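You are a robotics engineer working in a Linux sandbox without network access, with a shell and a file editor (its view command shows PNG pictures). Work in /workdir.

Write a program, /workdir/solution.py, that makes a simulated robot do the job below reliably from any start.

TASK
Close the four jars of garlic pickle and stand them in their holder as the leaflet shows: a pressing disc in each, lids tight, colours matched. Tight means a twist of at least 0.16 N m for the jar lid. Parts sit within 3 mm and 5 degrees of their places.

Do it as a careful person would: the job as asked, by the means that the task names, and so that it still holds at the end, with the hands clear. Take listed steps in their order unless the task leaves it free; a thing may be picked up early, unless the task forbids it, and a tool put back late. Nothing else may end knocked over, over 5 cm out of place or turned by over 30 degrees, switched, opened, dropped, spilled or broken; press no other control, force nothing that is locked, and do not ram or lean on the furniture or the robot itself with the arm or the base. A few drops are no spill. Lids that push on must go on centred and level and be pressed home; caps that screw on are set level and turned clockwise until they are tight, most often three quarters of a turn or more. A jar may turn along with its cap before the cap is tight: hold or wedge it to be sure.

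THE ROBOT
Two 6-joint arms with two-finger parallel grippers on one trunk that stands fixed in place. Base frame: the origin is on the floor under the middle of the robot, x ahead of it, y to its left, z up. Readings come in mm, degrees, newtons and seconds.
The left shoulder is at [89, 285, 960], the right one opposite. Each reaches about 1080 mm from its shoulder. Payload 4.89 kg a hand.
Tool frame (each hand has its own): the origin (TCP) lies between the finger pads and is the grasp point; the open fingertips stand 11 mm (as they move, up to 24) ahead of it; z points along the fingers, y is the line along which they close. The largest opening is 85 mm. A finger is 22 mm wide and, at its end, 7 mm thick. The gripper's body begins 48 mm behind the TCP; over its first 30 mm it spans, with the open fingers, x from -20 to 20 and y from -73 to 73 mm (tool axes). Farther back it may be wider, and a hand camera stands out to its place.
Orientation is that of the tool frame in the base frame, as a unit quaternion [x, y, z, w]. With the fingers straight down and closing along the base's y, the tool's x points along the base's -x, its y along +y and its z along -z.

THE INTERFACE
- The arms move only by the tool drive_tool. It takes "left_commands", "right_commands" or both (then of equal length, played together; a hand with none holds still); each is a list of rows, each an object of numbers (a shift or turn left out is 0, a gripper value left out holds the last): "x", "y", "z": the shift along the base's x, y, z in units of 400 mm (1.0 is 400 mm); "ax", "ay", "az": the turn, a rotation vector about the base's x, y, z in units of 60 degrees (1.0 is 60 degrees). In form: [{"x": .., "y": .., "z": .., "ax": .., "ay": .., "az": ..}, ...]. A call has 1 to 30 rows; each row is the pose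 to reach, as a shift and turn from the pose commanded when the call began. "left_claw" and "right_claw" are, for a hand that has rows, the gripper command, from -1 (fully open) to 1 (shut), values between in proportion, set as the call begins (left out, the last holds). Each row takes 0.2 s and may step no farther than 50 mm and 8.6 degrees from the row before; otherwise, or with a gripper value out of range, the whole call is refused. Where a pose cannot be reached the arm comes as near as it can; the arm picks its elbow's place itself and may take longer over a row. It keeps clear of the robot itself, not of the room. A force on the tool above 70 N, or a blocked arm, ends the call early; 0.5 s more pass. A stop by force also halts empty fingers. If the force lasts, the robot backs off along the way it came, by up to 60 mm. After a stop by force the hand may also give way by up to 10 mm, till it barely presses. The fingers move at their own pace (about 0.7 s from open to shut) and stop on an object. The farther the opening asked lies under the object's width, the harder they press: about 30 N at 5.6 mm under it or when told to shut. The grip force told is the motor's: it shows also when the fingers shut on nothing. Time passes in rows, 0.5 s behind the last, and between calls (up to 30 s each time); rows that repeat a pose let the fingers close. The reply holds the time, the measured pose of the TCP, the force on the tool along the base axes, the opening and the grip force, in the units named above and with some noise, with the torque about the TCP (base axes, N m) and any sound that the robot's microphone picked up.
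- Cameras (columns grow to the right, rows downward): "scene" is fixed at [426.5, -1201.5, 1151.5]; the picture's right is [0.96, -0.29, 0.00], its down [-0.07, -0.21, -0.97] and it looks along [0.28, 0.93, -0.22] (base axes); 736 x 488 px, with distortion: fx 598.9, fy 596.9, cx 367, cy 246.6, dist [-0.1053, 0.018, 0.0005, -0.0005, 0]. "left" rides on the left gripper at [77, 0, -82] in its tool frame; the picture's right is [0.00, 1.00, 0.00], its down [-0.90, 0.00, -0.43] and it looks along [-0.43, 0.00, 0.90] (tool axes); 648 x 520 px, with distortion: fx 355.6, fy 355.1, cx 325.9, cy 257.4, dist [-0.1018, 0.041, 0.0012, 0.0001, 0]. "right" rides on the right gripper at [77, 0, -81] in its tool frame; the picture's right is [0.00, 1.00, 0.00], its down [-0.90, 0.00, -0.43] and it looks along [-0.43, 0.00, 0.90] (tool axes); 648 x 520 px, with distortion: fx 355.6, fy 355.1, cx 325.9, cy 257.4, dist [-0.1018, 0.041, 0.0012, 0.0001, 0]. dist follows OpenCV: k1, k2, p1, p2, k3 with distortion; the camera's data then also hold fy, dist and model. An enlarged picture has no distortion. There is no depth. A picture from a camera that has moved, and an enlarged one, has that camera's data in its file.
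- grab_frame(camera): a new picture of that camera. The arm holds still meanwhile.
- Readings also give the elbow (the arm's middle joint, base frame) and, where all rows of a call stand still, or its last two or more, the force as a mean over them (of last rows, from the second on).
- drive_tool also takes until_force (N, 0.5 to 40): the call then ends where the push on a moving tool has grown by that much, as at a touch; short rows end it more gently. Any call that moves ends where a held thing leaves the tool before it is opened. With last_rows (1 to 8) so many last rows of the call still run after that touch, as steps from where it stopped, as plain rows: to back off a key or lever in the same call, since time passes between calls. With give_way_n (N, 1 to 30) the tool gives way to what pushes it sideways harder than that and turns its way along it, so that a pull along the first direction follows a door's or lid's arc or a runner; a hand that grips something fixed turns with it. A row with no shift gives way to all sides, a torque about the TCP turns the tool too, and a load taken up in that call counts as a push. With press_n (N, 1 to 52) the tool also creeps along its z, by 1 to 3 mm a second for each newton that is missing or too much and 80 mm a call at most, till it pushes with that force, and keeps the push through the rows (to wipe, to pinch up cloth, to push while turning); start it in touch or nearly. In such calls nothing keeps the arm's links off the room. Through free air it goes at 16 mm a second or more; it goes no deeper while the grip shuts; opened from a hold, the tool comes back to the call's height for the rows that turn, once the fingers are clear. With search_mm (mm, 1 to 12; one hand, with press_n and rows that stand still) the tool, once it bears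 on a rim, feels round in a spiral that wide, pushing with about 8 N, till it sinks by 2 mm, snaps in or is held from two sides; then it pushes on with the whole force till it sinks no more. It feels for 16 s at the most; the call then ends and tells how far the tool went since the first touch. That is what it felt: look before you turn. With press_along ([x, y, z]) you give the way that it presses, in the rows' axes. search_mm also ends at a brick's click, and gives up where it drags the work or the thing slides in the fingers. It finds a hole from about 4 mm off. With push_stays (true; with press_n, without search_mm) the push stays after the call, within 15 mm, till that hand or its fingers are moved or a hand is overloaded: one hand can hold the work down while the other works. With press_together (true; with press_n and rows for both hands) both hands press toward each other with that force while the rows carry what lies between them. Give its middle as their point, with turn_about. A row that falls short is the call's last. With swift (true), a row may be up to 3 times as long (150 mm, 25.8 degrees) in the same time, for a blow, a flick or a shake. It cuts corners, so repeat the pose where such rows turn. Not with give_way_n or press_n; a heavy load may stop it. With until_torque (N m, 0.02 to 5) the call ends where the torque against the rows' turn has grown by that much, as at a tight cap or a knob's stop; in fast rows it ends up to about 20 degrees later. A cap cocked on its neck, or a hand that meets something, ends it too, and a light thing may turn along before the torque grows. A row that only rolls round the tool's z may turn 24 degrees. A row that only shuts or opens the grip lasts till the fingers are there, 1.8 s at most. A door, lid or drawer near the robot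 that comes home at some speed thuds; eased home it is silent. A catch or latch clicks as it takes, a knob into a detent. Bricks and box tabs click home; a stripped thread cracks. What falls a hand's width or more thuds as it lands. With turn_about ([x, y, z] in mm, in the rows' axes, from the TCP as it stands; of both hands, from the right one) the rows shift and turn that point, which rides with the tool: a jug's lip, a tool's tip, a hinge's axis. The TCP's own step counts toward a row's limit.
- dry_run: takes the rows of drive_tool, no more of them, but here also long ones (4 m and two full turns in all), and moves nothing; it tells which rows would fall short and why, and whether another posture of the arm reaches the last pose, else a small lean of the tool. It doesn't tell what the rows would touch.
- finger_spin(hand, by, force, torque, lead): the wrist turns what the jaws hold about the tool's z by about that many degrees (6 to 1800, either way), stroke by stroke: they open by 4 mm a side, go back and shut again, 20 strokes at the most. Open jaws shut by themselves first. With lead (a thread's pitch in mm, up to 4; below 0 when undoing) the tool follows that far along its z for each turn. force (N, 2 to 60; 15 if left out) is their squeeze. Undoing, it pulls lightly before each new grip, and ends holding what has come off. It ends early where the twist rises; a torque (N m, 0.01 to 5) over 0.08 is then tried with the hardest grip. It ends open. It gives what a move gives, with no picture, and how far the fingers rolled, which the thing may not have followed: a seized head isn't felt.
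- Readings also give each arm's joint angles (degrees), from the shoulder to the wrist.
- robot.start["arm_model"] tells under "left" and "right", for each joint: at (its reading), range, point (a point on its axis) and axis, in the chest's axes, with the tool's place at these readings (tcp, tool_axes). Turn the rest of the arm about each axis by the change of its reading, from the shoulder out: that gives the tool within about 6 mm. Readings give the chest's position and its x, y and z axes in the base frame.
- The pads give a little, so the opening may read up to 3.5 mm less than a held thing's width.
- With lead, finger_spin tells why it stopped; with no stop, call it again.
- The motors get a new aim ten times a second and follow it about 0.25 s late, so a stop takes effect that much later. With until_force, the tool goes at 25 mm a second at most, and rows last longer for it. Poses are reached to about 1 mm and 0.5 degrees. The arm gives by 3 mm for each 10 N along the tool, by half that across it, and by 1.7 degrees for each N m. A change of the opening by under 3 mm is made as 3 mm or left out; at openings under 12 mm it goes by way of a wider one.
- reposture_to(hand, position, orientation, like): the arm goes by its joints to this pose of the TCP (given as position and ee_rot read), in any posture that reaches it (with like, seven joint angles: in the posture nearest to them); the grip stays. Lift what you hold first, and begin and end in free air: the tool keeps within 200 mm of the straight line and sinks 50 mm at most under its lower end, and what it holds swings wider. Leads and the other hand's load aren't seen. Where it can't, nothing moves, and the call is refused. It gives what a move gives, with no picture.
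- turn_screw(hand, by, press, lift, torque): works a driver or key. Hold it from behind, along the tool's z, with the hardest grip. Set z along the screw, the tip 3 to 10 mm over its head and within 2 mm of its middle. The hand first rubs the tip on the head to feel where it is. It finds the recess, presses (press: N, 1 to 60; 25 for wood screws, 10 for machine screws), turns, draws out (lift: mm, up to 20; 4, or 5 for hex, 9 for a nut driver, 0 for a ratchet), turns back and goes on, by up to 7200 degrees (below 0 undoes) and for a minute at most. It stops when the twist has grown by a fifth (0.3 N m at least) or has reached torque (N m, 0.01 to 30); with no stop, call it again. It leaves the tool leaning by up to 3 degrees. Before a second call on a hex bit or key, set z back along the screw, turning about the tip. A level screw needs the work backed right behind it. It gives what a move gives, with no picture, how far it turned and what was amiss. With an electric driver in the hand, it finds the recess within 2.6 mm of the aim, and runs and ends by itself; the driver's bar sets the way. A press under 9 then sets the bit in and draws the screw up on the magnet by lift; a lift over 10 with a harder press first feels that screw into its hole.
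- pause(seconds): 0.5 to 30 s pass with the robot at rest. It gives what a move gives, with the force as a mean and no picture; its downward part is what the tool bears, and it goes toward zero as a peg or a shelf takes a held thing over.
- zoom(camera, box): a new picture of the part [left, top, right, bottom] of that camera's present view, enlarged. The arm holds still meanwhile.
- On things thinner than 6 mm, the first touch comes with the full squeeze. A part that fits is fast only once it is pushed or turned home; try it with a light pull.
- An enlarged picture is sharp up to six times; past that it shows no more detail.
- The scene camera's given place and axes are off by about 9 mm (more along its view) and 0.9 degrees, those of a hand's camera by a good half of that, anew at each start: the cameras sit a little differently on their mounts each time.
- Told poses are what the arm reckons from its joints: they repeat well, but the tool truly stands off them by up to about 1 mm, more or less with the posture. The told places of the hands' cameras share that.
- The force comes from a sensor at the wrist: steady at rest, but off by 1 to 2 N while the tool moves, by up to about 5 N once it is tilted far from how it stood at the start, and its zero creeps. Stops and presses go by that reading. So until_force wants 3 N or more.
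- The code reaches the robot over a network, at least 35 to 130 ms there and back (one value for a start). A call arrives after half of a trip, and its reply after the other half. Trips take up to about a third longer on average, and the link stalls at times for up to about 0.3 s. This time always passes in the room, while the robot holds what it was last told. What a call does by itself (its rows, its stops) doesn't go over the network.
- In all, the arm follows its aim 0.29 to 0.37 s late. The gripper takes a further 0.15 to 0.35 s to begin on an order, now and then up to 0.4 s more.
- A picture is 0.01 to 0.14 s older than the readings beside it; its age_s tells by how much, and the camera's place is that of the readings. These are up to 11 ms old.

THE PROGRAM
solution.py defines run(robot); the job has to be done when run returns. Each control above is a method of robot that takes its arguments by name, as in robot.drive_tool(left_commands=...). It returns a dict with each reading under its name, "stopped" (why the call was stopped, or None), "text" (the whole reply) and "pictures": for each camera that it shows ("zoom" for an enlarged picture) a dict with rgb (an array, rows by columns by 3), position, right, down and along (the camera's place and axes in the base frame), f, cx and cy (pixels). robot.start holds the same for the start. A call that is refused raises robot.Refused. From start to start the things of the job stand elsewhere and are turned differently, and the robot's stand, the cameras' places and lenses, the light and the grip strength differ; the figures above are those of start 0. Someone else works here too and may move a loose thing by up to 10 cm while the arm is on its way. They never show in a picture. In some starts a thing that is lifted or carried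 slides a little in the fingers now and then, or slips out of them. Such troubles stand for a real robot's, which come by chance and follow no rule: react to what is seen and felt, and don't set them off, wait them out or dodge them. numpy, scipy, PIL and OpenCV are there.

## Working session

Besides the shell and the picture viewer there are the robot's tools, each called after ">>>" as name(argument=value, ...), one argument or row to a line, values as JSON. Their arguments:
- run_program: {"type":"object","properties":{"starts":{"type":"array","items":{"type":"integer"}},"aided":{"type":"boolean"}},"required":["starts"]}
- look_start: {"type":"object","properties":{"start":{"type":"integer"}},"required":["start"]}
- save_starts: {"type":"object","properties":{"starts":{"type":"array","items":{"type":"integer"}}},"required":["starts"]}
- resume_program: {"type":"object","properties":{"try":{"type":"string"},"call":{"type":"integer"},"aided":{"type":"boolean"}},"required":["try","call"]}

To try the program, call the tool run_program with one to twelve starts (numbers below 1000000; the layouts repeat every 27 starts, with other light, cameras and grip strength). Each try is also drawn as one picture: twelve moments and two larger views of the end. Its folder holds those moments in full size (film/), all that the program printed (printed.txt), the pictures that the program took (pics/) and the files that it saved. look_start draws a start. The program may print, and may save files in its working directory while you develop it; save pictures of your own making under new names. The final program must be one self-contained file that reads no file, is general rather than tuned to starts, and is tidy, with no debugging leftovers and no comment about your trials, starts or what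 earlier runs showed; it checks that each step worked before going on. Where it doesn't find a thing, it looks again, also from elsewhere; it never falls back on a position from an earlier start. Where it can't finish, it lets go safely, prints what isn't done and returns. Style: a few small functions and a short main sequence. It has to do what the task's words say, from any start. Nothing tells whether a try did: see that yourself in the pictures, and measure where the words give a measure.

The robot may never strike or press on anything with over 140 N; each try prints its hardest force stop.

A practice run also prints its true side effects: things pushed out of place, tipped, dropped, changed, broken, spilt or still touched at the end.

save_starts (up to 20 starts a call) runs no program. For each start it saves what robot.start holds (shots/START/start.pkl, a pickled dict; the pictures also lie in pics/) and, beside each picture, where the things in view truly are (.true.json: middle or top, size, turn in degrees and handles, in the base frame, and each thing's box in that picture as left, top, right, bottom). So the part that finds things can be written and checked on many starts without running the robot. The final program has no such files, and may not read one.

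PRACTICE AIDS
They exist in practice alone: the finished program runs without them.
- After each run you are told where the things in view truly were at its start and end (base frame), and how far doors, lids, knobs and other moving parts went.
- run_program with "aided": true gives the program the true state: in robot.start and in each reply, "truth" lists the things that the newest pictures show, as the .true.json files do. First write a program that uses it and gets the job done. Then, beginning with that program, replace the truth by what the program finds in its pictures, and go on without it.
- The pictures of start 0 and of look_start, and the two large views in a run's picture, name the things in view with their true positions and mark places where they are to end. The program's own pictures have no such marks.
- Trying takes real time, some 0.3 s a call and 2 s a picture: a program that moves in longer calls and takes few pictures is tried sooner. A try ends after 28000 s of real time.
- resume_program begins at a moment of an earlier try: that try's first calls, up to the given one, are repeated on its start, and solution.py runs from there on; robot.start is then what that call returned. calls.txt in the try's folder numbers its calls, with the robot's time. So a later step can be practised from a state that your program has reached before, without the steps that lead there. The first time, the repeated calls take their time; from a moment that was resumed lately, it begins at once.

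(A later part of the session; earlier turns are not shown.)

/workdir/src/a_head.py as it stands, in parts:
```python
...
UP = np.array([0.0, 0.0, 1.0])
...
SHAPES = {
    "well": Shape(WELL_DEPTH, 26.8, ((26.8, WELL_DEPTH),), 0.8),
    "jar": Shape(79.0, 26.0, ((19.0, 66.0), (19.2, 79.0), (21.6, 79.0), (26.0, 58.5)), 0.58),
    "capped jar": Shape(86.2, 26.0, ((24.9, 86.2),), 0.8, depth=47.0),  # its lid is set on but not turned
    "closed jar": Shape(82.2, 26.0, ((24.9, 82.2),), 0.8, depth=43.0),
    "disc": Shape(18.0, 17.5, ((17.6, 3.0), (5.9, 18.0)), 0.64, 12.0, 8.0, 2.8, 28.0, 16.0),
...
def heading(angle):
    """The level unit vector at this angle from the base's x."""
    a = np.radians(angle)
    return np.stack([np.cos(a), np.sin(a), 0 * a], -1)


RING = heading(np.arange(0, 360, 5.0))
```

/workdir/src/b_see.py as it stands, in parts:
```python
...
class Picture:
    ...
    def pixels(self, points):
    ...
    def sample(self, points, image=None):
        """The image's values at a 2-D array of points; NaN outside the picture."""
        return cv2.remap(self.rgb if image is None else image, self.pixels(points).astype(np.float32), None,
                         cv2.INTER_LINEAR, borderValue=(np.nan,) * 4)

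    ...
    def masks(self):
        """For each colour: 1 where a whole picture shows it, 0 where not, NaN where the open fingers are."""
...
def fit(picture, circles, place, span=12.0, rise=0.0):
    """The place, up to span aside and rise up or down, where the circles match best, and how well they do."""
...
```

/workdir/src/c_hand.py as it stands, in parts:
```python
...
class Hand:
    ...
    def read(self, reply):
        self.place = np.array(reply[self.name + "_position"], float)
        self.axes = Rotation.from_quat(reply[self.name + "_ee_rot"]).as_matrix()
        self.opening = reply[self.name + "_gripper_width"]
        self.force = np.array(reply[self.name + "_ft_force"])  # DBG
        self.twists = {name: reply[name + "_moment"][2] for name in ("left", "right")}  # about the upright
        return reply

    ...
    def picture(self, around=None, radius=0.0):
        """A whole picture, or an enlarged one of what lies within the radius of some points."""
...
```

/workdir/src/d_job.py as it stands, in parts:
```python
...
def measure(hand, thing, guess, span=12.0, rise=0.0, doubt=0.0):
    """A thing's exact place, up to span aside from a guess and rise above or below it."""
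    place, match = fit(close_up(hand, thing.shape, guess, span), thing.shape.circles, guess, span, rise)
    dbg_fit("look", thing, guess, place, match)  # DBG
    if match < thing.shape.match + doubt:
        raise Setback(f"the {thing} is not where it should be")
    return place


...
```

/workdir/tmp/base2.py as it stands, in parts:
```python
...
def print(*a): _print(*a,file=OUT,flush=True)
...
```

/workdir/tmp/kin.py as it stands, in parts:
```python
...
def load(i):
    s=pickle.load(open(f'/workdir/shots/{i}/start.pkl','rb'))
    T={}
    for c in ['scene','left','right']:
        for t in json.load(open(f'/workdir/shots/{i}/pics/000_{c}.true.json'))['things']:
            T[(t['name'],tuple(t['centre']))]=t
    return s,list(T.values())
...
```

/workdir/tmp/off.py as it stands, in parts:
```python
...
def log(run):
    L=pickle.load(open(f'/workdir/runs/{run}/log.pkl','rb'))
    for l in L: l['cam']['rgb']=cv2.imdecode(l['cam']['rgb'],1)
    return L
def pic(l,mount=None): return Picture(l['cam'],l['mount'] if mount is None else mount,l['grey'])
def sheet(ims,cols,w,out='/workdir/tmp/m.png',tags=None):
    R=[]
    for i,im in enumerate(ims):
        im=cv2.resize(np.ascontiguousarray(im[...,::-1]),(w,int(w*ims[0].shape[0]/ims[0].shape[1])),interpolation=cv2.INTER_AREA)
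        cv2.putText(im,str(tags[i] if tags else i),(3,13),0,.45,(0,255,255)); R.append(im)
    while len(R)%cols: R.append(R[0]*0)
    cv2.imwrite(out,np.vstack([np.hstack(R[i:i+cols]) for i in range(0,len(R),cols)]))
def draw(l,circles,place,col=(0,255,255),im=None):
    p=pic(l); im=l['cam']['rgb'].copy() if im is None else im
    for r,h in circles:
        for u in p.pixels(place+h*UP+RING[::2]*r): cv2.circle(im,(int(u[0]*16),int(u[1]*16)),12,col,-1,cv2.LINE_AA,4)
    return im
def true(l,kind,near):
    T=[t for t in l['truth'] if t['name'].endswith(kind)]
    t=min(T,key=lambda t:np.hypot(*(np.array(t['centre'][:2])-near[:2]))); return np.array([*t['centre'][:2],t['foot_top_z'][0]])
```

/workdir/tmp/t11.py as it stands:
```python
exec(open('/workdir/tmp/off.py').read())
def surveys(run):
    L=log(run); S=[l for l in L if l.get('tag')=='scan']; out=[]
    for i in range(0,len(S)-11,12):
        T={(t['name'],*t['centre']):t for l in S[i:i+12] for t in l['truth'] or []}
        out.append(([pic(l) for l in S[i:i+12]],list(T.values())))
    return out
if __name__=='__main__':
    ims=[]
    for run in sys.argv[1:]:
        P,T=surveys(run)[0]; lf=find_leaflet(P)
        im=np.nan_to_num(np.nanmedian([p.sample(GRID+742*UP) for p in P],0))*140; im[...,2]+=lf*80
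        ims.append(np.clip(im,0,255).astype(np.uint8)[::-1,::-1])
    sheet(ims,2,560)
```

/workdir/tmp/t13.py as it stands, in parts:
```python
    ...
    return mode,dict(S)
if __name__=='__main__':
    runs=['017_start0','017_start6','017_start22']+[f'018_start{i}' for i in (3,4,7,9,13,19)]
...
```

```bash
cd /workdir; head -12 tmp/e8.py | cut -c1-220; echo ...; head -14 tmp/e9.py | cut -c1-220; echo ...; head -12 runs/013_start1/out.txt | cut -c1-200; echo; head -12 runs/014_start1/out.txt | cut -c1-200; head -5 tmp/t7.py | cut -c1-200
```

```text
def run(robot):
  try:
    h=Hand(robot,'left',[-30,25,180]); 
    h.take(robot.pause(seconds=1)); sh(h,'start'); m0=h.m.copy(); f0=h.f.copy()
    C=h.p-tcp_for([0,0,0],h.a,50,11.5,6); print(C); tot=0; g0=h.p.copy()
    B=C-73*Z; u=np.array([np.cos(np.radians(-50)),np.sin(np.radians(-50)),0]); t=0
    for k in range(8):
        t+=swing(h,B,u,1,step=.5,hold=3)
        M=h.m-m0+np.cross((h.p-B)/1000,h.f-f0)
        print(f'lean {t:.1f} M {M@u:.2f} f',h.f-f0,h.p,h.w,rel(h,C))
        if abs(M@u)>.45: break
    scene_at(robot,C-30*Z,70)
...
def dry(h,p,a):
    a=np.array(a,float); rows=[]
    for t in (.5,.8,1):
        d=(np.array(p)-h.p)*t; v=Rot.from_matrix(ori(*(h.a+(a-h.a)*t))@h.R.T).as_rotvec(degrees=True)
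        rows.append(dict(x=d[0]/400,y=d[1]/400,z=d[2]/400,ax=v[0]/60,ay=v[1]/60,az=v[2]/60))
    return h.robot.dry_run(**{h.name+'_commands':rows})['text']
def run(robot):
  try:
    h=Hand(robot,'left',[-30,25,180]); g=Hand(robot,'right',[0,0,0])
    r=robot.pause(seconds=1); h.take(r); g.take(r); sh(h,'start')
    C=h.p-tcp_for([0,0,0],h.a,50,11.5,6); print(C)
    h.grip(62); h.move(h.p+50*Z); h.move(h.p+[-30,90,50],[-70,25,180])
    a=[-12,58,0]; zt=ori(*a)[:,2]; P=np.r_[C[:2],786]-4*zt
    g.move(P-110*zt+60*Z,a,claw=1-2*62/85); sh(g,'pre'); print(g.q)
...
start [903.3  15.1 839.5] w 50.1 f [-0.5 -0.2 -0.7] m [-0.02 -0.07 -0.01] az -30.0  
[907.46  12.7  827.53]
pre [813.1  33.  906.6] w 62.4 f [ 1.5 -2.1 -0.7] m [ 0.1  -0.03  0.14] az -12.0  
[ 31.5  56.1   0.   71.1 176.3 125.9  26.8]
at [904.1  13.1 787.8] w 62.0 f [ 1.  -2.  -0.4] m [ 0.1  -0.04  0.16] az -12.0  {'the right forearm leant on something, up to 6 N': ''}
grip [904.   13.2 788.1] w 51.2 f [ 1.8 -1.6 -0.1] m [ 0.1  -0.03  0.18] az -12.0  
jar [910.0, 12.0, 786.0] -111.0 tilt 0 rel 44.0 holder [908.0, 49.0] -102.0 0
[0, 25, 180] left hand would fall short: row 2, 3 (row 2: joint 6 at its end (1 is at the shoulder); short by 13.0 mm and 7.0 degrees; no clear posture reaches the last pose from here; it does with th
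[-20, 25, 180] left hand would fall short: row 3 (row 3: joint 6 at its end (1 is at the shoulder); short by 5.0 mm and 2.0 degrees; no clear posture reaches the last pose from here; it does with the 
[-40, 25, 180] every row is in reach
[-60, 25, 180] every row is in reach
[-80, 25, 180] every row is in reach

start [873.4 104.6 939.6] w 62.0 f [-1.  -0.7 -0.5] m [ 0.05 -0.12  0.06] az -70.0  
at [903.8  16.1 850.7] w 62.0 f [ 0.  -0.9 -0.2] m [ 0.02 -0.05  0.04] az -40.0 stopped in row 5 (left hand): the force on the tool changed by as much as was asked (hand  
grip [904.5  17.5 854.4] w 0.0 f [1.  2.6 4.3] m [ 0.01 -0.07 -0.02] az -40.0  
4.1 T 0.05 N -0.06 f [-0.6 -2.3 -0.1] [ 0.1  0.7 -0.1] [904.6  17.4 854.4] 0.0 jar [910.0, 12.0, 786.0] -111.0 tilt 0 rel 45.0 hold None ['left_mean force', 'right_mean force']
8.0 T 0.02 N 0.02 f [-2.7 -2.2 -0.7] [1.7 0.7 0.3] [904.7  17.2 854.4] 0.0 jar [910.0, 12.0, 786.0] -111.0 tilt 0 rel 45.0 hold None ['left_mean force', 'right_mean force']
12.2 T 0.06 N -0.01 f [-2.  -3.5 -0.4] [ 0.9  0.8 -0.3] [905.   17.  854.4] 0.0 jar [910.0, 12.0, 786.0] -111.0 tilt 0 rel 45.0 hold None ['left_mean force', 'right_mean force']
16.4 T 0.02 N -0.08 f [-1.5 -2.4 -1. ] [0.3 1.7 0.1] [904.9  17.1 854.4] 0.0 jar [910.0, 12.0, 786.0] -111.0 tilt 0 rel 45.0 hold None ['left_mean force', 'right_mean force']
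20.4 T 0.00 N -0.03 f [-1.4 -2.9 -0.3] [0.5 1.4 0. ] [905.2  17.3 854.4] 0.0 jar [910.0, 12.0, 786.0] -111.0 tilt 0 rel 45.0 hold None ['left_mean force', 'right_mean force']
24.0 T 0.06 N -0.04 f [-2.  -4.1 -1.5] [1.6 1.9 0.2] [905.3  17.5 854.4] 0.0 jar [910.0, 12.0, 786.0] -111.0 tilt 0 rel 45.0 hold None ['left_mean force', 'right_mean force']
28.2 T 0.05 N -0.05 f [-2.6 -4.1 -0.3] [2.  2.4 0.4] [905.5  17.5 854.3] 0.0 jar [910.0, 12.0, 786.0] -111.0 tilt 0 rel 45.0 hold None ['left_mean force', 'right_mean force']
32.3 T 0.06 N -0.06 f [-2.  -3.3 -1.3] [1.2 2.4 0.2] [905.8  17.6 854.3] 0.0 jar [910.0, 12.0, 786.0] -111.0 tilt 0 rel 45.0 hold None ['left_mean force', 'right_mean force']
35.9 T 0.06 N -0.03 f [-1.3 -3.9 -0.8] [2.4 2.7 0.4] [905.8  17.6 854.2] 0.0 jar [910.0, 12.0, 786.0] -111.0 tilt 0 rel 45.0 hold None ['left_mean force', 'right_mean force']
exec(open('/workdir/tmp/off.py').read())
import collections
S=collections.defaultdict(list)
for run in ('017_start0','017_start6','017_start22'):
    L=log(run)
```

```bash
cd /workdir; grep -c 'left the tool' runs/023_*/out.txt | tr '\n' ' '; cat > tmp/t21.py <<'E'
exec(open('/workdir/tmp/t11.py').read().split("if __name__")[0])
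ims=[]
for run in ('023_start10','023_start11','023_start14'):
    P,T=surveys(run)[-2]; t=[t for t in T if t['name'].endswith('jar') and t['tilt']>30][0]; print(t)
    c=np.array(t['centre']); R=[]
    for p in P:
        u=p.pixels(c)
        if 40<u[0]<608 and 40<u[1]<480 and np.isfinite(p.masks['any'][int(u[1]),int(u[0])]):
            R.append((np.linalg.norm(p.place-c),np.clip(cv2.getRectSubPix(p.rgb,(160,140),tuple(map(float,u)))*150,0,255).astype(np.uint8)))
    print([int(r[0]) for r in R]); R=[r[1] for r in sorted(R,key=lambda r:r[0])][:5]; ims+=R+[R[0]*0]*(5-len(R))
sheet(ims,5,250)
E
python3 tmp/t21.py
```

```text
runs/023_start10/out.txt:4 runs/023_start11/out.txt:2 runs/023_start12/out.txt:2 runs/023_start14/out.txt:2 runs/023_start15/out.txt:0 runs/023_start16/out.txt:0 runs/023_start17/out.txt:0 runs/023_start2/out.txt:4 runs/023_start20/out.txt:0 runs/023_start21/out.txt:2 runs/023_start5/out.txt:2 runs/023_start8/out.txt:0 {'name': 'pickle jar', 'centre': [620.0, -36.0, 766.0], 'size': [52.0, 52.0, 79.0], 'yaw': -36.0, 'tilt': 90, 'foot_top_z': [731.0, 801.0]}
[402, 425, 377, 411, 448]
{'name': 'pickle jar', 'centre': [831.0, -207.0, 766.0], 'size': [52.0, 52.0, 79.0], 'yaw': 58.0, 'tilt': 90, 'foot_top_z': [734.0, 798.0]}
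[487, 494, 490, 411, 409, 445]
{'name': 'pickle jar', 'centre': [857.0, 171.0, 777.0], 'size': [52.0, 52.0, 79.0], 'yaw': 160.0, 'tilt': 70, 'foot_top_z': [737.0, 817.0]}
[440, 394, 389, 427, 439, 413, 413]
```

View /workdir/tmp/m.png

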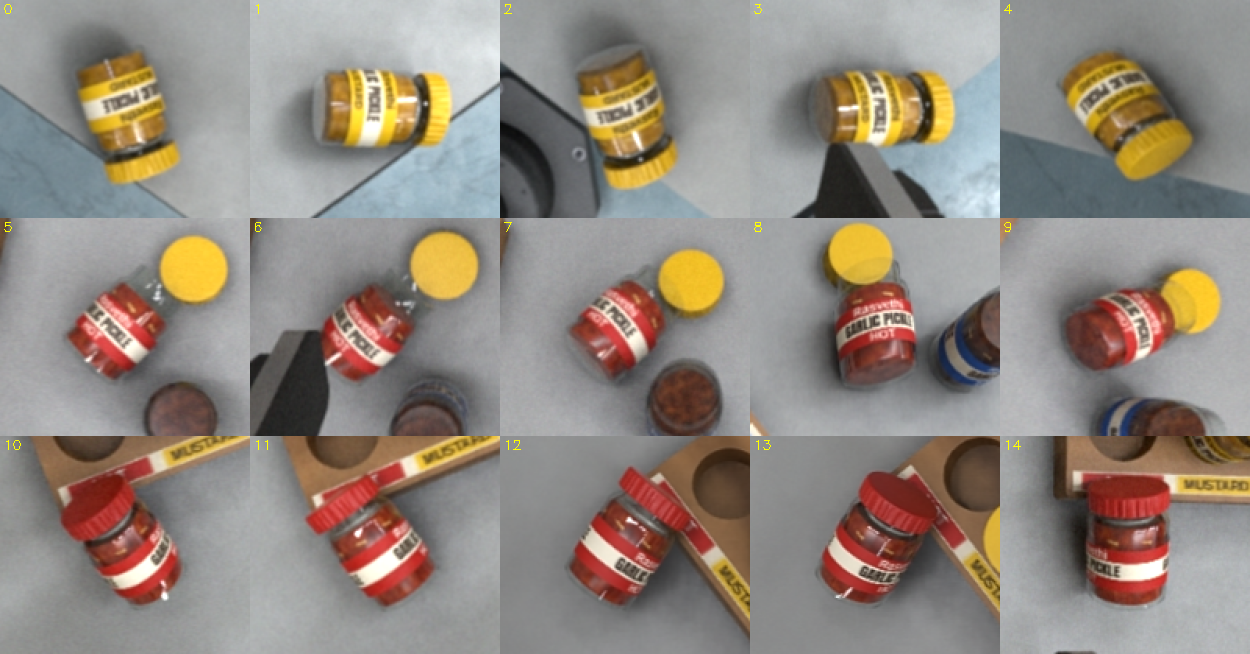

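```bash
cd /workdir; for s in 2 5 8 12 15 16 17 21; do echo "## $s"; awk '/ == /{st=$3" "$4} /SETBACK|searched/{l=$0; gsub(/ +/," ",l); print st": "substr(l,1,100)}' runs/023_start$s/out.txt | sed 's/SETBACK the//; s/did not get there: stopped in//; s/is not where it should be/not there/'; done; cat > tmp/t22.py <<'E'
import sys,re,numpy as np
def nums(s): return [float(x) for x in re.findall(r'-?\d+\.?\d*',s)]
for run in sys.argv[1:]:
    Ls=open(f'/workdir/runs/{run}/out.txt').read().split('\n'); out=[]
    for i,l in enumerate(Ls):
        if ' down ' in l and ' lid ' in l:
            e=lambda l: np.array(nums(l.split('err')[1].split(']')[0]))
            d=e(Ls[i-1])-e(Ls[i-2]); t=re.search(r'tilt (\d+)',Ls[i-1])[1]; z=nums(l.split('[')[1])[2]
            out.append(f"{np.hypot(*d[:2]):.1f}/t{t}"+(f"/JAM{z}" if z>2 else ""))
    print(run,*out)
E
python3 tmp/t22.py 023_start{2,5,8,10,12,14,15,16,17,20,21}
```

```text
## 2
stand_jar green: 163 searched {} [-0.5 0.5 11.1] [ 0.4 -1.3 -2.1]
stand_jar green: 181 searched {'search_mm': 4} [-0.1 0.3 1.3] [2.5 0.1 7.3]
stand_jar blue: 215 searched {} [ 0.5 0.3 17.9] [0. 1.1 8. ]
stand_jar blue: 222 searched {'search_mm': 4} [-3.2 -1. 1.4] [-1. -1. 0.5]
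add_disc red: 249  left hand  row 6 (left hand): the held thing left the t
stand_jar red: 702 searched {} [0.3 0.1 6.3] [-0.3 -0.4 -2.4]
stand_jar red: 720 searched {'search_mm': 4} [ 0.9 -0.1 -0.1] [-1.7 3.6 3.1]
tighten blue: 1140  right hand  row 5 (right hand): the held thing left th
stand_jar blue: 1374 searched {} [-0. -0.7 14.8] [-4.8 -3. 9.2]
stand_jar blue: 1377 searched {'search_mm': 4} [-0.3 0.4 -0.4] [-0.5 -1.4 1.5]
## 5
stand_jar blue: 193 searched {} [ 0.1 -0.6 13.8] [-3.5 -3.5 5.2]
stand_jar blue: 196 searched {'search_mm': 4} [ 0.7 -1.6 0.1] [-0.2 -1.6 1.8]
add_disc blue: 302  right hand  row 6 (right hand): the held thing left the
add_lid yellow: 419 searched {} [ 0.5 -0.5 1.2] [ 0. -2.9 1.8]
tighten red: 507 searched {} [ 0.5 -0.3 30.2] [-0.8 -1. 5.7]
tighten red: 518 searched {'search_mm': 4} [-1.6 -4.6 12.8] [-0.6 0.1 0.9]
tighten red: 524  left hand did not get there: None
## 8
stand_jar yellow: 125 searched {} [ 0.6 0.7 10.4] [ 0.2 0. -0.6]
stand_jar yellow: 143 searched {'search_mm': 4} [ 0.7 0.8 -0.5] [-3.6 0.2 7.5]
add_lid red: 342 searched {} [0.5 0.6 6.2] [-1. 0. 7.1]
add_lid red: 350 searched {'search_mm': 4} [ 4.2 -0.5 0. ] [-0.3 0. 1.6]
stand_jar red: 615 searched {} [-0.1 0.5 8.9] [ 1.3 1. -2.7]
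stand_jar red: 633 searched {'search_mm': 4} [ 0.1 -0.4 -0.4] [2.2 2.4 5.9]
stand_jar blue: 1211  blue well not there
## 12
stand_jar yellow: 129 searched {} [-0.1 0.4 8.8] [ 0. 1.6 -1.1]
stand_jar yellow: 148 searched {'search_mm': 4} [ 0.4 0.2 -0.5] [0.4 1.7 7.2]
tighten red: 457  left hand  row 5 (left hand): the held thing left the t
## 15
stand_jar blue: 188 searched {} [-0.4 -1. 14.6] [-1.5 -2.5 5.7]
stand_jar blue: 191 searched {'search_mm': 4} [ 0.7 -0.9 -0.3] [ 0.2 -0.6 1.1]
## 16
add_lid green: 377 searched {} [0.6 0.1 0.4] [-2.1 0.2 3.1]
## 17
add_lid red: 346 searched {} [-0. -0.6 -0. ] [-1.1 2.1 3.2]
stand_jar yellow: 834 searched {} [-0.2 -0.3 8.2] [-1.3 1.3 -1.5]
stand_jar yellow: 852 searched {'search_mm': 4} [ 0.6 -0.3 0. ] [0.3 3.3 5.8]
## 21
stand_jar red: 99 searched {} [ 0.6 -0.1 6.8] [ 0. 0.2 -2.2]
stand_jar red: 118 searched {'search_mm': 4} [ 0.6 0.6 -2.1] [-1.9 -2.2 5.4]
stand_jar yellow: 151 searched {} [ 0.5 -0. 18.1] [-1.3 -0.9 5.9]
stand_jar yellow: 158 searched {'search_mm': 4} [1.7 1.4 0.1] [ 0.1 -2. 1. ]
stand_jar blue: 206  blue jar not there
stand_jar blue: 268 searched {} [0.3 0. 6.7] [ 0. 0. -1.9]
stand_jar blue: 286 searched {'search_mm': 4} [ 0.7 -0.3 -0.2] [2. 2.1 6.3]
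add_disc green: 367  right hand  row 6 (right hand): the held thing left the
stand_jar green: 1234 searched {} [ 0.1 0.3 15. ] [-2.8 1.4 8.6]
stand_jar green: 1238 searched {'search_mm': 4} [ 0.4 -0.3 0.1] [-0.4 0.1 1. ]
023_start2 0.8/t0 0.4/t1 0.2/t0 0.7/t0
023_start5 1.1/t0 1.4/t3/JAM5.3 1.3/t1 0.7/t0
023_start8 2.3/t0/JAM6.5 0.4/t1 1.2/t0 0.6/t0
023_start10 2.3/t1/JAM6.2 0.8/t0 0.2/t0 0.2/t0
023_start12 0.5/t0 0.3/t0 0.9/t1 0.7/t0
023_start14 1.0/t0 2.0/t0 0.6/t0 1.9/t0/JAM6.1
023_start15 0.6/t0 0.4/t0 0.3/t0 0.1/t0
023_start16 0.7/t0 0.8/t0 0.8/t0/JAM6.0 0.6/t1
023_start17 1.6/t0/JAM6.3 0.3/t0 0.1/t0 0.5/t0
023_start20 2.8/t0/JAM6.4 0.4/t0 0.8/t1 1.6/t0 0.9/t0 1.1/t0 0.4/t0
023_start21 0.2/t0 0.9/t0 0.5/t0 1.1/t0
```

```bash
cd /workdir; cat > tmp/t23.py <<'E'
exec(open('/workdir/tmp/off.py').read())
import re
ims=[];tags=[]
for run,k in (('023_start20',0),('023_start8',0),('023_start10',0),('023_start14',3),('023_start17',0),('023_start5',1)):
    Ls=open(f'/workdir/runs/{run}/out.txt').read().split('\n'); L=log(run)
    i=[i for i,l in enumerate(Ls) if ' down ' in l and ' lid ' in l][k]
    for l in Ls[i-2:i]: print(re.sub(' +',' ',l)[:130])
    n=int(re.search(r'#(\d+)',Ls[i-2])[1]); l=L[n]
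    ims.append(draw(l,SHAPES['jar'].circles,l['found'])); tags.append(f"{run[4:]} {l['angles'].round()}")
sheet(ims,3,430,tags=tags)
E
python3 tmp/t23.py
```

```text
315 look#62 c214 red jar [870. 164.8 746. ] moved [1.5 2. 0. ] s 0.71 err [1. 2.8 0. ] tilt 0 yaw -101
316 held#63 c216 red lid [870.3 164.6 892.4] moved [0. 0. 0.] s 1.26 was 1.26 err [-0.7 0.6 0.4] tilt 0 yaw -92
336 look#64 c218 red jar [890.4 152.3 746. ] moved [-1.2 1.2 0. ] s 0.72 err [-0.6 2.3 0. ] tilt 0 yaw -126
337 held#65 c220 red lid [890.6 151.8 892. ] moved [0. 0. 0.] s 1.29 was 1.28 err [1.6 1.8 0. ] tilt 0 yaw -104
318 look#62 c214 red jar [868.9 168.6 746. ] moved [-0.7 2.5 0. ] s 0.78 err [-0.1 0.6 0. ] tilt 0 yaw -122
320 held#63 c216 red lid [868.9 168.3 891.7] moved [0. 0. 0.] s 1.25 was 1.24 err [-0.1 -1.7 0.7] tilt 1 yaw -68
470 look#81 c281 blue jar [876.3 -63.4 746. ] moved [-3.2 -0.2 0. ] s 0.74 err [-2.7 -0.4 0. ] tilt 0 yaw -85
471 held#82 c283 blue lid [876.1 -62.9 891.8] moved [0. 0. 0.] s 1.23 was 1.22 err [-0.9 -0.9 -0.2] tilt 0 yaw -70
338 look#62 c214 red jar [897.8 165.2 746. ] moved [-0.4 2.2 0. ] s 0.74 err [-0.2 1.2 0. ] tilt 0 yaw -87
341 held#63 c216 red lid [897.4 165.7 891.7] moved [0. 0. 0.] s 1.29 was 1.25 err [ 0.4 -0.3 -0.3] tilt 0 yaw -73
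412 look#83 c276 yellow jar [853. 92.9 746. ] moved [1.4 0.7 0. ] s 0.83 err [ 1. -1.1 0. ] tilt 0 yaw -102
414 held#84 c278 yellow lid [852.6 92.9 893. ] moved [0. 0. 0.] s 1.18 was 1.14 err [-0.4 -1.1 1. ] tilt 3 yaw -55
```

View /workdir/tmp/m.png

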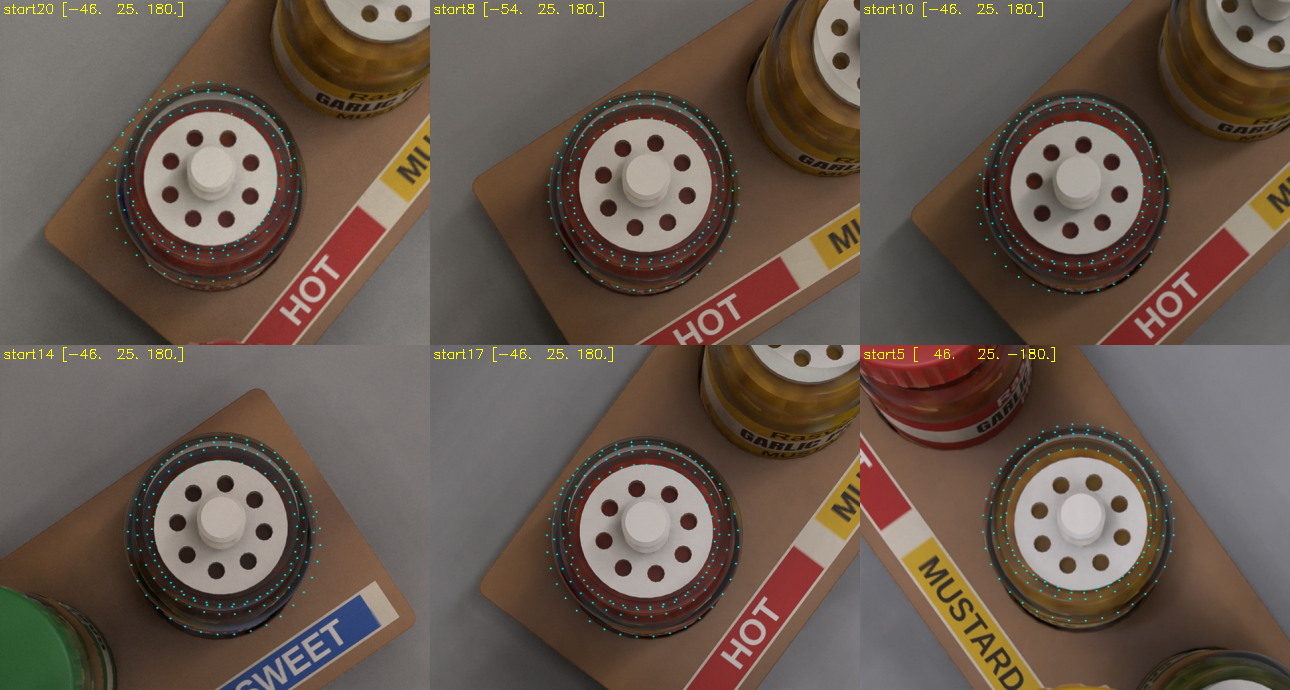

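```bash
cd /workdir; cat > tmp/t24.py <<'E'
exec(open('/workdir/tmp/off.py').read())
import collections
runs=[f'023_start{s}' for s in (2,5,8,10,12,14,15,16,17,20,21)]
D=collections.defaultdict(list)
for run in runs:
    L=log(run)
    for i,l in enumerate(L[:-1]):
        n=L[i+1]
        if l.get('tag')=='look' and n.get('tag')=='held' and l['kind'] in('jar','well') and l['place'][2]>910 and n['place'][2]>910:
            D[l['kind'],n['kind']].append((run,l,n,L[i-1]))
pickle.dump(dict(D),open('/tmp/pairs.pkl','wb')); print({k:len(v) for k,v in D.items()})
E
python3 tmp/t24.py; cat > tmp/t25.py <<'E'
exec(open('/workdir/tmp/off.py').read())
D=pickle.load(open('/tmp/pairs.pkl','rb'))
def rep(name,E,S): 
    E=np.array(E); r=np.hypot(*E.T); print(f"{name:50s} mean {E.mean(0)} rms {np.sqrt((r**2).mean()):.2f} top {np.sort(r)[-4:]} match {np.min(S):.2f} {np.median(S):.2f}")
def local(l,e): a=l['angles'][0]; return e@heading(a), e@heading(a+90)
if __name__=='__main__':
  for key,models in ((('jar','lid'),(SHAPES['jar'].circles,((21.6,79),(26,58.5)),((17.6,63),(21.6,79),(26,58.5)),((17.6,63),),((21.6,79),),((26,58.5),),((17.6,63),(5.9,78)))),
                   (('jar','disc'),(SHAPES['jar'].circles,((21.6,79),(26,58.5))))):
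    for c in models:
        E=[];S=[]
        for run,l,n,_ in D[key]:
            p,s=fit(pic(l),c,l['found'],5); e=p-true(l,'jar',p)-(n['found']-true(n,key[1],n['found'])); E.append(local(l,e)); S.append(s)
        rep(str(c)[:50],E,S)
E
python3 tmp/t25.py
```

```text
{('well', 'jar'): 44, ('jar', 'disc'): 44, ('jar', 'lid'): 47, ('well', 'closed jar'): 34}
((19.0, 66.0), (19.2, 79.0), (21.6, 79.0), (26.0,  mean [-0.14 -0.18] rms 0.90 top [1.63 1.68 1.97 2.53] match 0.45 0.81
((21.6, 79), (26, 58.5))                           mean [-1.2  -0.15] rms 1.73 top [3.1  3.27 3.44 3.56] match 0.54 0.82
((17.6, 63), (21.6, 79), (26, 58.5))               mean [-0.21 -0.14] rms 0.95 top [1.62 1.69 1.7  2.54] match 0.49 0.98
((17.6, 63),)                                      mean [ 0.61 -0.1 ] rms 2.18 top [5.82 6.04 6.23 6.9 ] match 0.40 1.46
((21.6, 79),)                                      mean [-3.3 -0.3] rms 3.87 top [5.95 6.94 7.57 8.34] match 0.59 0.91
((26, 58.5),)                                      mean [-0.19 -0.06] rms 1.46 top [2.74 2.81 3.03 5.92] match 0.48 0.90
((17.6, 63), (5.9, 78))                            mean [ 0.75 -0.11] rms 2.58 top [6.46 6.73 7.78 9.27] match 0.35 1.03
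((19.0, 66.0), (19.2, 79.0), (21.6, 79.0), (26.0,  mean [-0.07 -0.22] rms 0.77 top [1.26 1.28 1.38 1.68] match 0.75 0.85
((21.6, 79), (26, 58.5))                           mean [-0.9  -0.17] rms 1.32 top [2.05 2.37 2.65 2.97] match 0.72 0.82
```

```bash
cd /workdir; cat > tmp/t26.py <<'E'
exec(open('/workdir/tmp/t25.py').read().split("if __name__")[0])
R=np.arange(14,30,.2); H=np.arange(10,86,1.); ims=[]
for key in (('jar','disc'),('jar','lid')):
    M=0;k=0
    for run,l,n,_ in D[key]:
        if l['angles'][1]>33: continue
        c=true(l,'jar',l['found'])+(n['found']-true(n,key[1],n['found']))*[1,1,0]; c=(c+l['found'])/2 if key[1]=='disc' else c
        p=pic(l); ring=heading(l['angles'][0]+np.arange(0,360,5.))
        P=c+H[:,None,None,None]*UP+R[None,:,None,None]*ring
        i,o=(p.sample((P+d*ring).reshape(-1,72,3)) for d in(-.4,.4)); st=np.nan_to_num(np.linalg.norm(np.log((o+.15)/(i+.15)),axis=-1)); M=M+(st/(st+.15)).reshape(len(H),len(R),72); k+=1
    M/=k
    m=M.mean(-1); 
    from scipy.ndimage import maximum_filter
    pk=np.argwhere((m==maximum_filter(m,(7,5)))&(m>.3)); print(key,[(round(R[b],1),H[a],round(float(m[a,b]),2)) for a,b in pk])
    for im in (m[::-1], M[H==79][0].T):
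        ims.append(cv2.resize(cv2.applyColorMap(np.uint8(np.clip(im*330,0,255)),cv2.COLORMAP_JET)[...,::-1],(320,304),interpolation=cv2.INTER_NEAREST))
sheet(ims,4,320)
E
python3 tmp/t26.py | sed 's/np.float64//g'
```

```text
('jar', 'disc') [((26.8), (36.0), 0.65), ((17.0), (40.0), 0.32), ((25.2), (42.0), 0.62), ((26.4), (47.0), 0.69), ((25.4), (51.0), 0.69), ((21.6), (55.0), 0.58), ((24.0), (56.0), 0.68), ((25.6), (60.0), 0.68), ((22.0), (63.0), 0.68), ((24.4), (65.0), 0.68), ((19.0), (66.0), 0.61), ((22.4), (74.0), 0.68), ((19.2), (79.0), 0.65), ((19.6), (84.0), 0.62)]
('jar', 'lid') [((18.8), (16.0), 0.4), ((17.4), (22.0), 0.4), ((26.8), (29.0), 0.64), ((15.8), (31.0), 0.4), ((20.2), (31.0), 0.4), ((17.4), (43.0), 0.4), ((21.4), (48.0), 0.57), ((25.8), (49.0), 0.7), ((24.2), (57.0), 0.69), ((18.0), (63.0), 0.66), ((22.0), (65.0), 0.68), ((22.4), (73.0), 0.65), ((19.0), (79.0), 0.68), ((14.4), (84.0), 0.41)]
```

View /workdir/tmp/m.png

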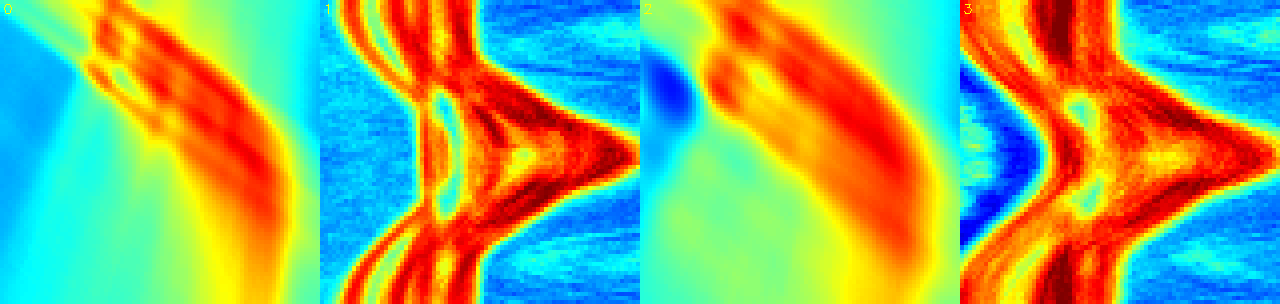

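```bash
cd /workdir; cat > tmp/t27.py <<'E'
exec(open('/workdir/tmp/t25.py').read().split("if __name__")[0])
def edge_strength(picture, places, circles, gap):
    total = 0.0
    for radius, height, w in circles:
        inner, outer = (picture.sample(places[:, None] + height * UP + RING * (radius + d)) for d in (-gap, gap))
        step = np.nan_to_num(np.linalg.norm(np.log((outer + 0.15) / (inner + 0.15)), axis=-1))
        total += w*(step / (step + 0.15)).mean(1)
    return total / sum(c[2] for c in circles if c[2]>0)
S={}
for key in (('jar','lid'),('jar','disc')):
    S[key[1]]=[(l,pic(l),true(l,'jar',l['found'])+(n['found']-true(n,key[1],n['found']))*[1,1,0],0) for run,l,n,_ in D[key] if l['angles'][1]<41]
S['held']=[(n,pic(n),true(n,'jar',n['found'])+(l['found']-np.array(0))*0,1) for run,l,n,_ in D['well','jar']]
def ev(c,keys=('lid','disc')):
    for k in keys:
        E=[];M=[]
        for l,p,t,_ in S[k]:
            q,s=fit(p,c,l['found'],4); E.append(local(l,q-t)); M.append(s)
        rep(f"{k} {c}"[:50],E,M)
if __name__=='__main__':
  for c in (((19,66,1),(19.2,79,1),(21.6,79,1),(26,58.5,1)),((26,56,1),(28,56,-1)),((26,53,1),(28,53,-1)),((26,58.5,1),(28,58.5,-1)),((26,56,1),(27.5,56,-1),(19.2,79,.5)),((26,56,1),(28,56,-1),(19.2,79,.5),(22.4,74,.5)),((26,56,1),(28,56,-1),(19.2,79,.5),(21.6,79,.5),(19,66,.5))): ev(c)
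E
python3 tmp/t27.py
```

```text
lid ((19, 66, 1), (19.2, 79, 1), (21.6, 79, 1), (2 mean [-0.06 -0.25] rms 0.88 top [1.35 1.68 1.97 2.53] match 0.70 0.82
disc ((19, 66, 1), (19.2, 79, 1), (21.6, 79, 1), ( mean [-0.07 -0.22] rms 0.77 top [1.26 1.28 1.38 1.68] match 0.75 0.85
lid ((26, 56, 1), (28, 56, -1))                    mean [ 0.74 -0.21] rms 1.36 top [2.09 2.31 2.41 2.48] match 0.45 0.67
disc ((26, 56, 1), (28, 56, -1))                   mean [ 0.66 -0.23] rms 1.35 top [2.   2.24 2.48 2.52] match 0.47 0.66
lid ((26, 53, 1), (28, 53, -1))                    mean [ 1.7  -0.13] rms 2.03 top [2.97 3.09 3.13 3.4 ] match 0.42 0.62
disc ((26, 53, 1), (28, 53, -1))                   mean [ 1.54 -0.2 ] rms 1.97 top [2.78 2.84 2.87 2.94] match 0.47 0.67
lid ((26, 58.5, 1), (28, 58.5, -1))                mean [-0.09 -0.14] rms 1.36 top [2.35 2.39 2.67 3.5 ] match 0.36 0.65
disc ((26, 58.5, 1), (28, 58.5, -1))               mean [ 0.09 -0.17] rms 0.94 top [1.54 1.61 1.66 2.85] match 0.47 0.67
lid ((26, 56, 1), (27.5, 56, -1), (19.2, 79, 0.5)) mean [ 0.39 -0.1 ] rms 1.47 top [2.29 2.51 4.37 4.78] match 0.43 0.66
disc ((26, 56, 1), (27.5, 56, -1), (19.2, 79, 0.5) mean [-0.39 -0.03] rms 2.03 top [3.83 3.84 4.33 4.34] match 0.46 0.59
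lid ((26, 56, 1), (28, 56, -1), (19.2, 79, 0.5), ( mean [ 0.19 -0.13] rms 0.83 top [1.48 1.54 1.56 1.57] match 0.59 0.72
disc ((26, 56, 1), (28, 56, -1), (19.2, 79, 0.5),  mean [-0.56 -0.13] rms 1.52 top [2.49 3.17 3.44 4.14] match 0.53 0.67
lid ((26, 56, 1), (28, 56, -1), (19.2, 79, 0.5), ( mean [-0.02 -0.14] rms 0.77 top [1.27 1.49 1.55 1.56] match 0.58 0.67
disc ((26, 56, 1), (28, 56, -1), (19.2, 79, 0.5),  mean [-0.29 -0.18] rms 1.12 top [1.82 2.21 2.44 3.73] match 0.56 0.67
```

```bash
cd /workdir; cat > tmp/t28.py <<'E'
exec(open('/workdir/tmp/t25.py').read().split("if __name__")[0])
ims=[]
for key,idx in ((('jar','lid'),(1,11,22)),(('jar','disc'),(0,11,22))):
    for i in idx:
        run,l,n,_=D[key][i]; p=pic(l); c=true(l,'jar',l['found'])+(n['found']-true(n,key[1],n['found']))*[1,1,0]
        u,v=np.meshgrid(np.arange(-32,32,.15),np.arange(32,-32,-.15)); a=l['angles'][0]
        ims.append(np.uint8(np.clip(np.nan_to_num(p.sample(c+79*UP+v[...,None]*heading(a)+u[...,None]*heading(a-90)))**.6*230,0,255)))
sheet(ims,3,426)
E
python3 tmp/t28.py
```

```text
(no output)
```

View /workdir/tmp/m.png

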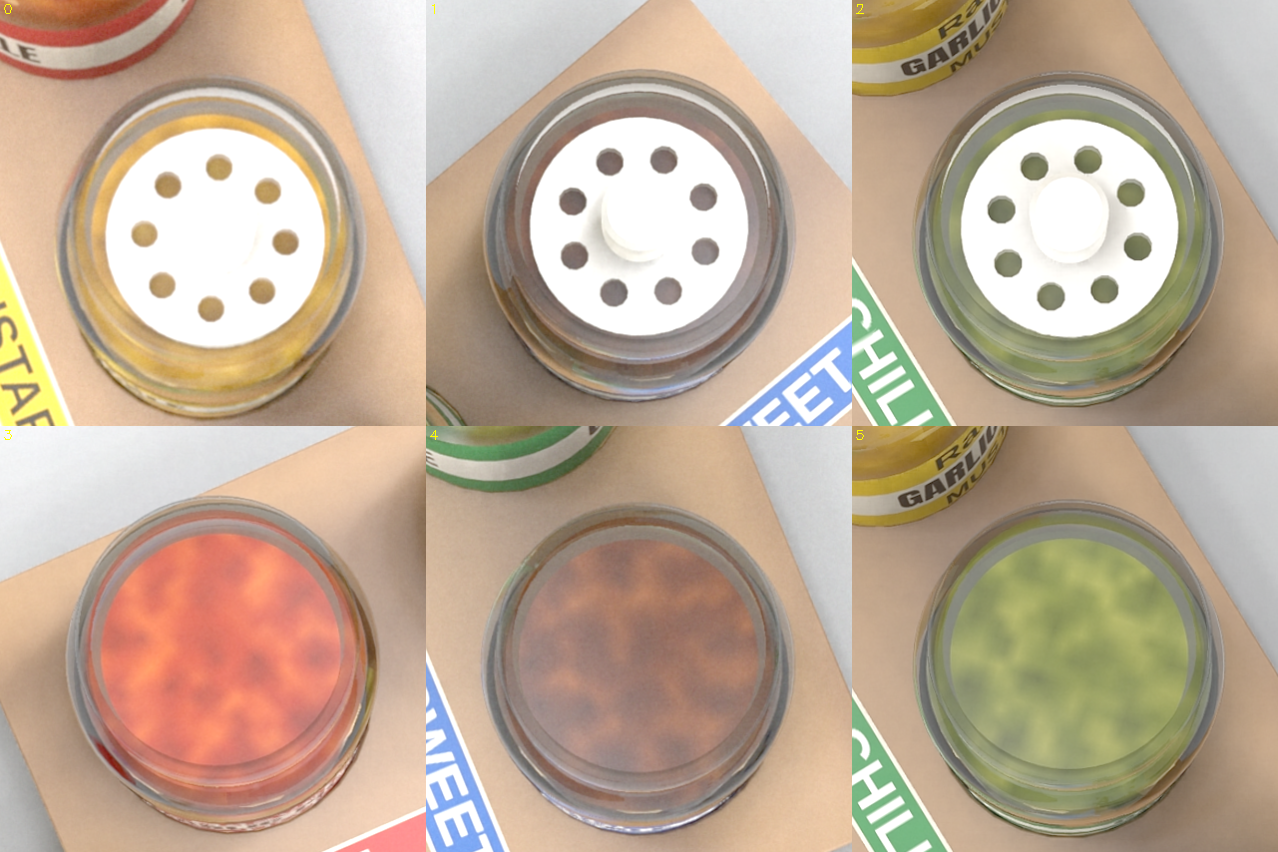

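```bash
cd /workdir; cat > tmp/t29.py <<'E'
exec(open('/workdir/tmp/t27.py').read().split("\nif __name__")[0])
C=[(17.6,63),(19,66),(19.2,79),(21.6,79),(22.4,74),(22,64),(24.2,57),(24.4,65),(25.6,60),(26,58.5),(26,50),(26,42),(28,56),(28,45),(26.8,18),(16.5,66),(20.4,79),(23.5,60),(21.6,66)]
g=np.arange(-4,4.01,.2); off=np.stack(np.meshgrid(g,g,[0.]),-1).reshape(-1,3)
out={}
for k in ('lid','disc','held'):
    out[k]=(np.array([[edge_strength(p,t+off,((r,h,1),),.45) for r,h in C] for l,p,t,_ in S[k]],np.float32),np.array([l['angles'][0] for l,*_ in S[k]]))
pickle.dump((C,off,out),open('/tmp/resp.pkl','wb'))
L=log('023_start20'); sheet([draw(L[i],SHAPES['jar'].circles,L[i]['found']) for i in (74,90)],2,400)
E
python3 tmp/t29.py; cat > tmp/t30.py <<'E'
import pickle,numpy as np
np.set_printoptions(precision=2,suppress=True,linewidth=200)
C,off,out=pickle.load(open('/tmp/resp.pkl','rb'))
def err(k,w): 
    R=out[k][0]; return np.linalg.norm(off[np.einsum('ncp,c->np',R,np.float32(w)).argmax(1)],axis=1)
for keys in (('lid',),('disc',),('disc','held'),('lid','disc','held')):
    w=np.zeros(len(C)); print(keys)
    for step in range(6):
        best=min(((np.mean(np.concatenate([err(k,w+s*np.eye(len(C))[i]) for k in keys])**3),i,s) for i in range(len(C)) for s in ((1,-1) if step else (1,)) if w[i]==0))
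        w[best[1]]+=best[2]; print('  ',C[best[1]],best[2],*[f"{k} {np.sqrt(np.mean(err(k,w)**2)):.2f}/{err(k,w).max():.1f}" for k in out])
E
python3 tmp/t30.py
```

```text
('lid',)
   (17.6, 63) 1 lid 0.96/2.5 disc 4.59/5.7 held 3.25/5.1
   (19, 66) 1 lid 0.88/2.4 disc 2.07/5.5 held 2.39/5.4
   (26, 58.5) 1 lid 0.85/2.3 disc 0.83/2.0 held 1.51/3.9
   (21.6, 66) 1 lid 0.83/2.3 disc 0.83/2.0 held 1.50/3.7
   (22.4, 74) 1 lid 0.82/2.3 disc 0.82/1.9 held 1.67/4.3
   (24.2, 57) 1 lid 0.82/2.3 disc 0.84/2.0 held 1.42/4.3
('disc',)
   (26, 58.5) 1 lid 1.35/3.2 disc 0.81/1.5 held 1.76/3.2
   (19.2, 79) 1 lid 0.84/2.1 disc 0.77/1.4 held 1.90/4.6
   (22.4, 74) 1 lid 0.84/2.1 disc 0.75/1.6 held 3.13/5.4
   (22, 64) 1 lid 0.86/2.1 disc 0.74/1.6 held 2.80/5.4
   (17.6, 63) 1 lid 0.87/2.4 disc 0.74/1.6 held 3.37/5.4
   (16.5, 66) -1 lid 0.94/2.6 disc 0.74/1.6 held 3.13/5.4
('disc', 'held')
   (19, 66) 1 lid 1.95/3.7 disc 0.82/1.8 held 1.30/2.7
   (22, 64) 1 lid 0.98/2.4 disc 0.78/1.4 held 1.24/2.7
   (26, 42) 1 lid 1.30/2.7 disc 0.81/1.4 held 1.26/2.8
   (24.4, 65) 1 lid 1.15/3.0 disc 0.79/1.4 held 1.27/2.6
   (26, 58.5) 1 lid 0.97/3.0 disc 0.78/1.4 held 1.24/2.6
   (16.5, 66) 1 lid 1.21/3.0 disc 0.79/1.4 held 1.20/2.6
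('lid', 'disc', 'held')
   (25.6, 60) 1 lid 1.30/3.1 disc 0.84/1.6 held 1.45/3.2
   (24.2, 57) 1 lid 0.89/2.0 disc 0.89/2.1 held 1.27/2.7
   (22, 64) 1 lid 0.85/2.0 disc 0.80/1.4 held 1.21/2.7
   (20.4, 79) -1 lid 0.80/1.8 disc 0.84/1.8 held 1.23/2.7
   (21.6, 66) 1 lid 0.80/2.0 disc 0.85/1.8 held 1.22/2.7
   (19, 66) 1 lid 0.79/1.8 disc 0.84/1.8 held 1.22/2.7
```

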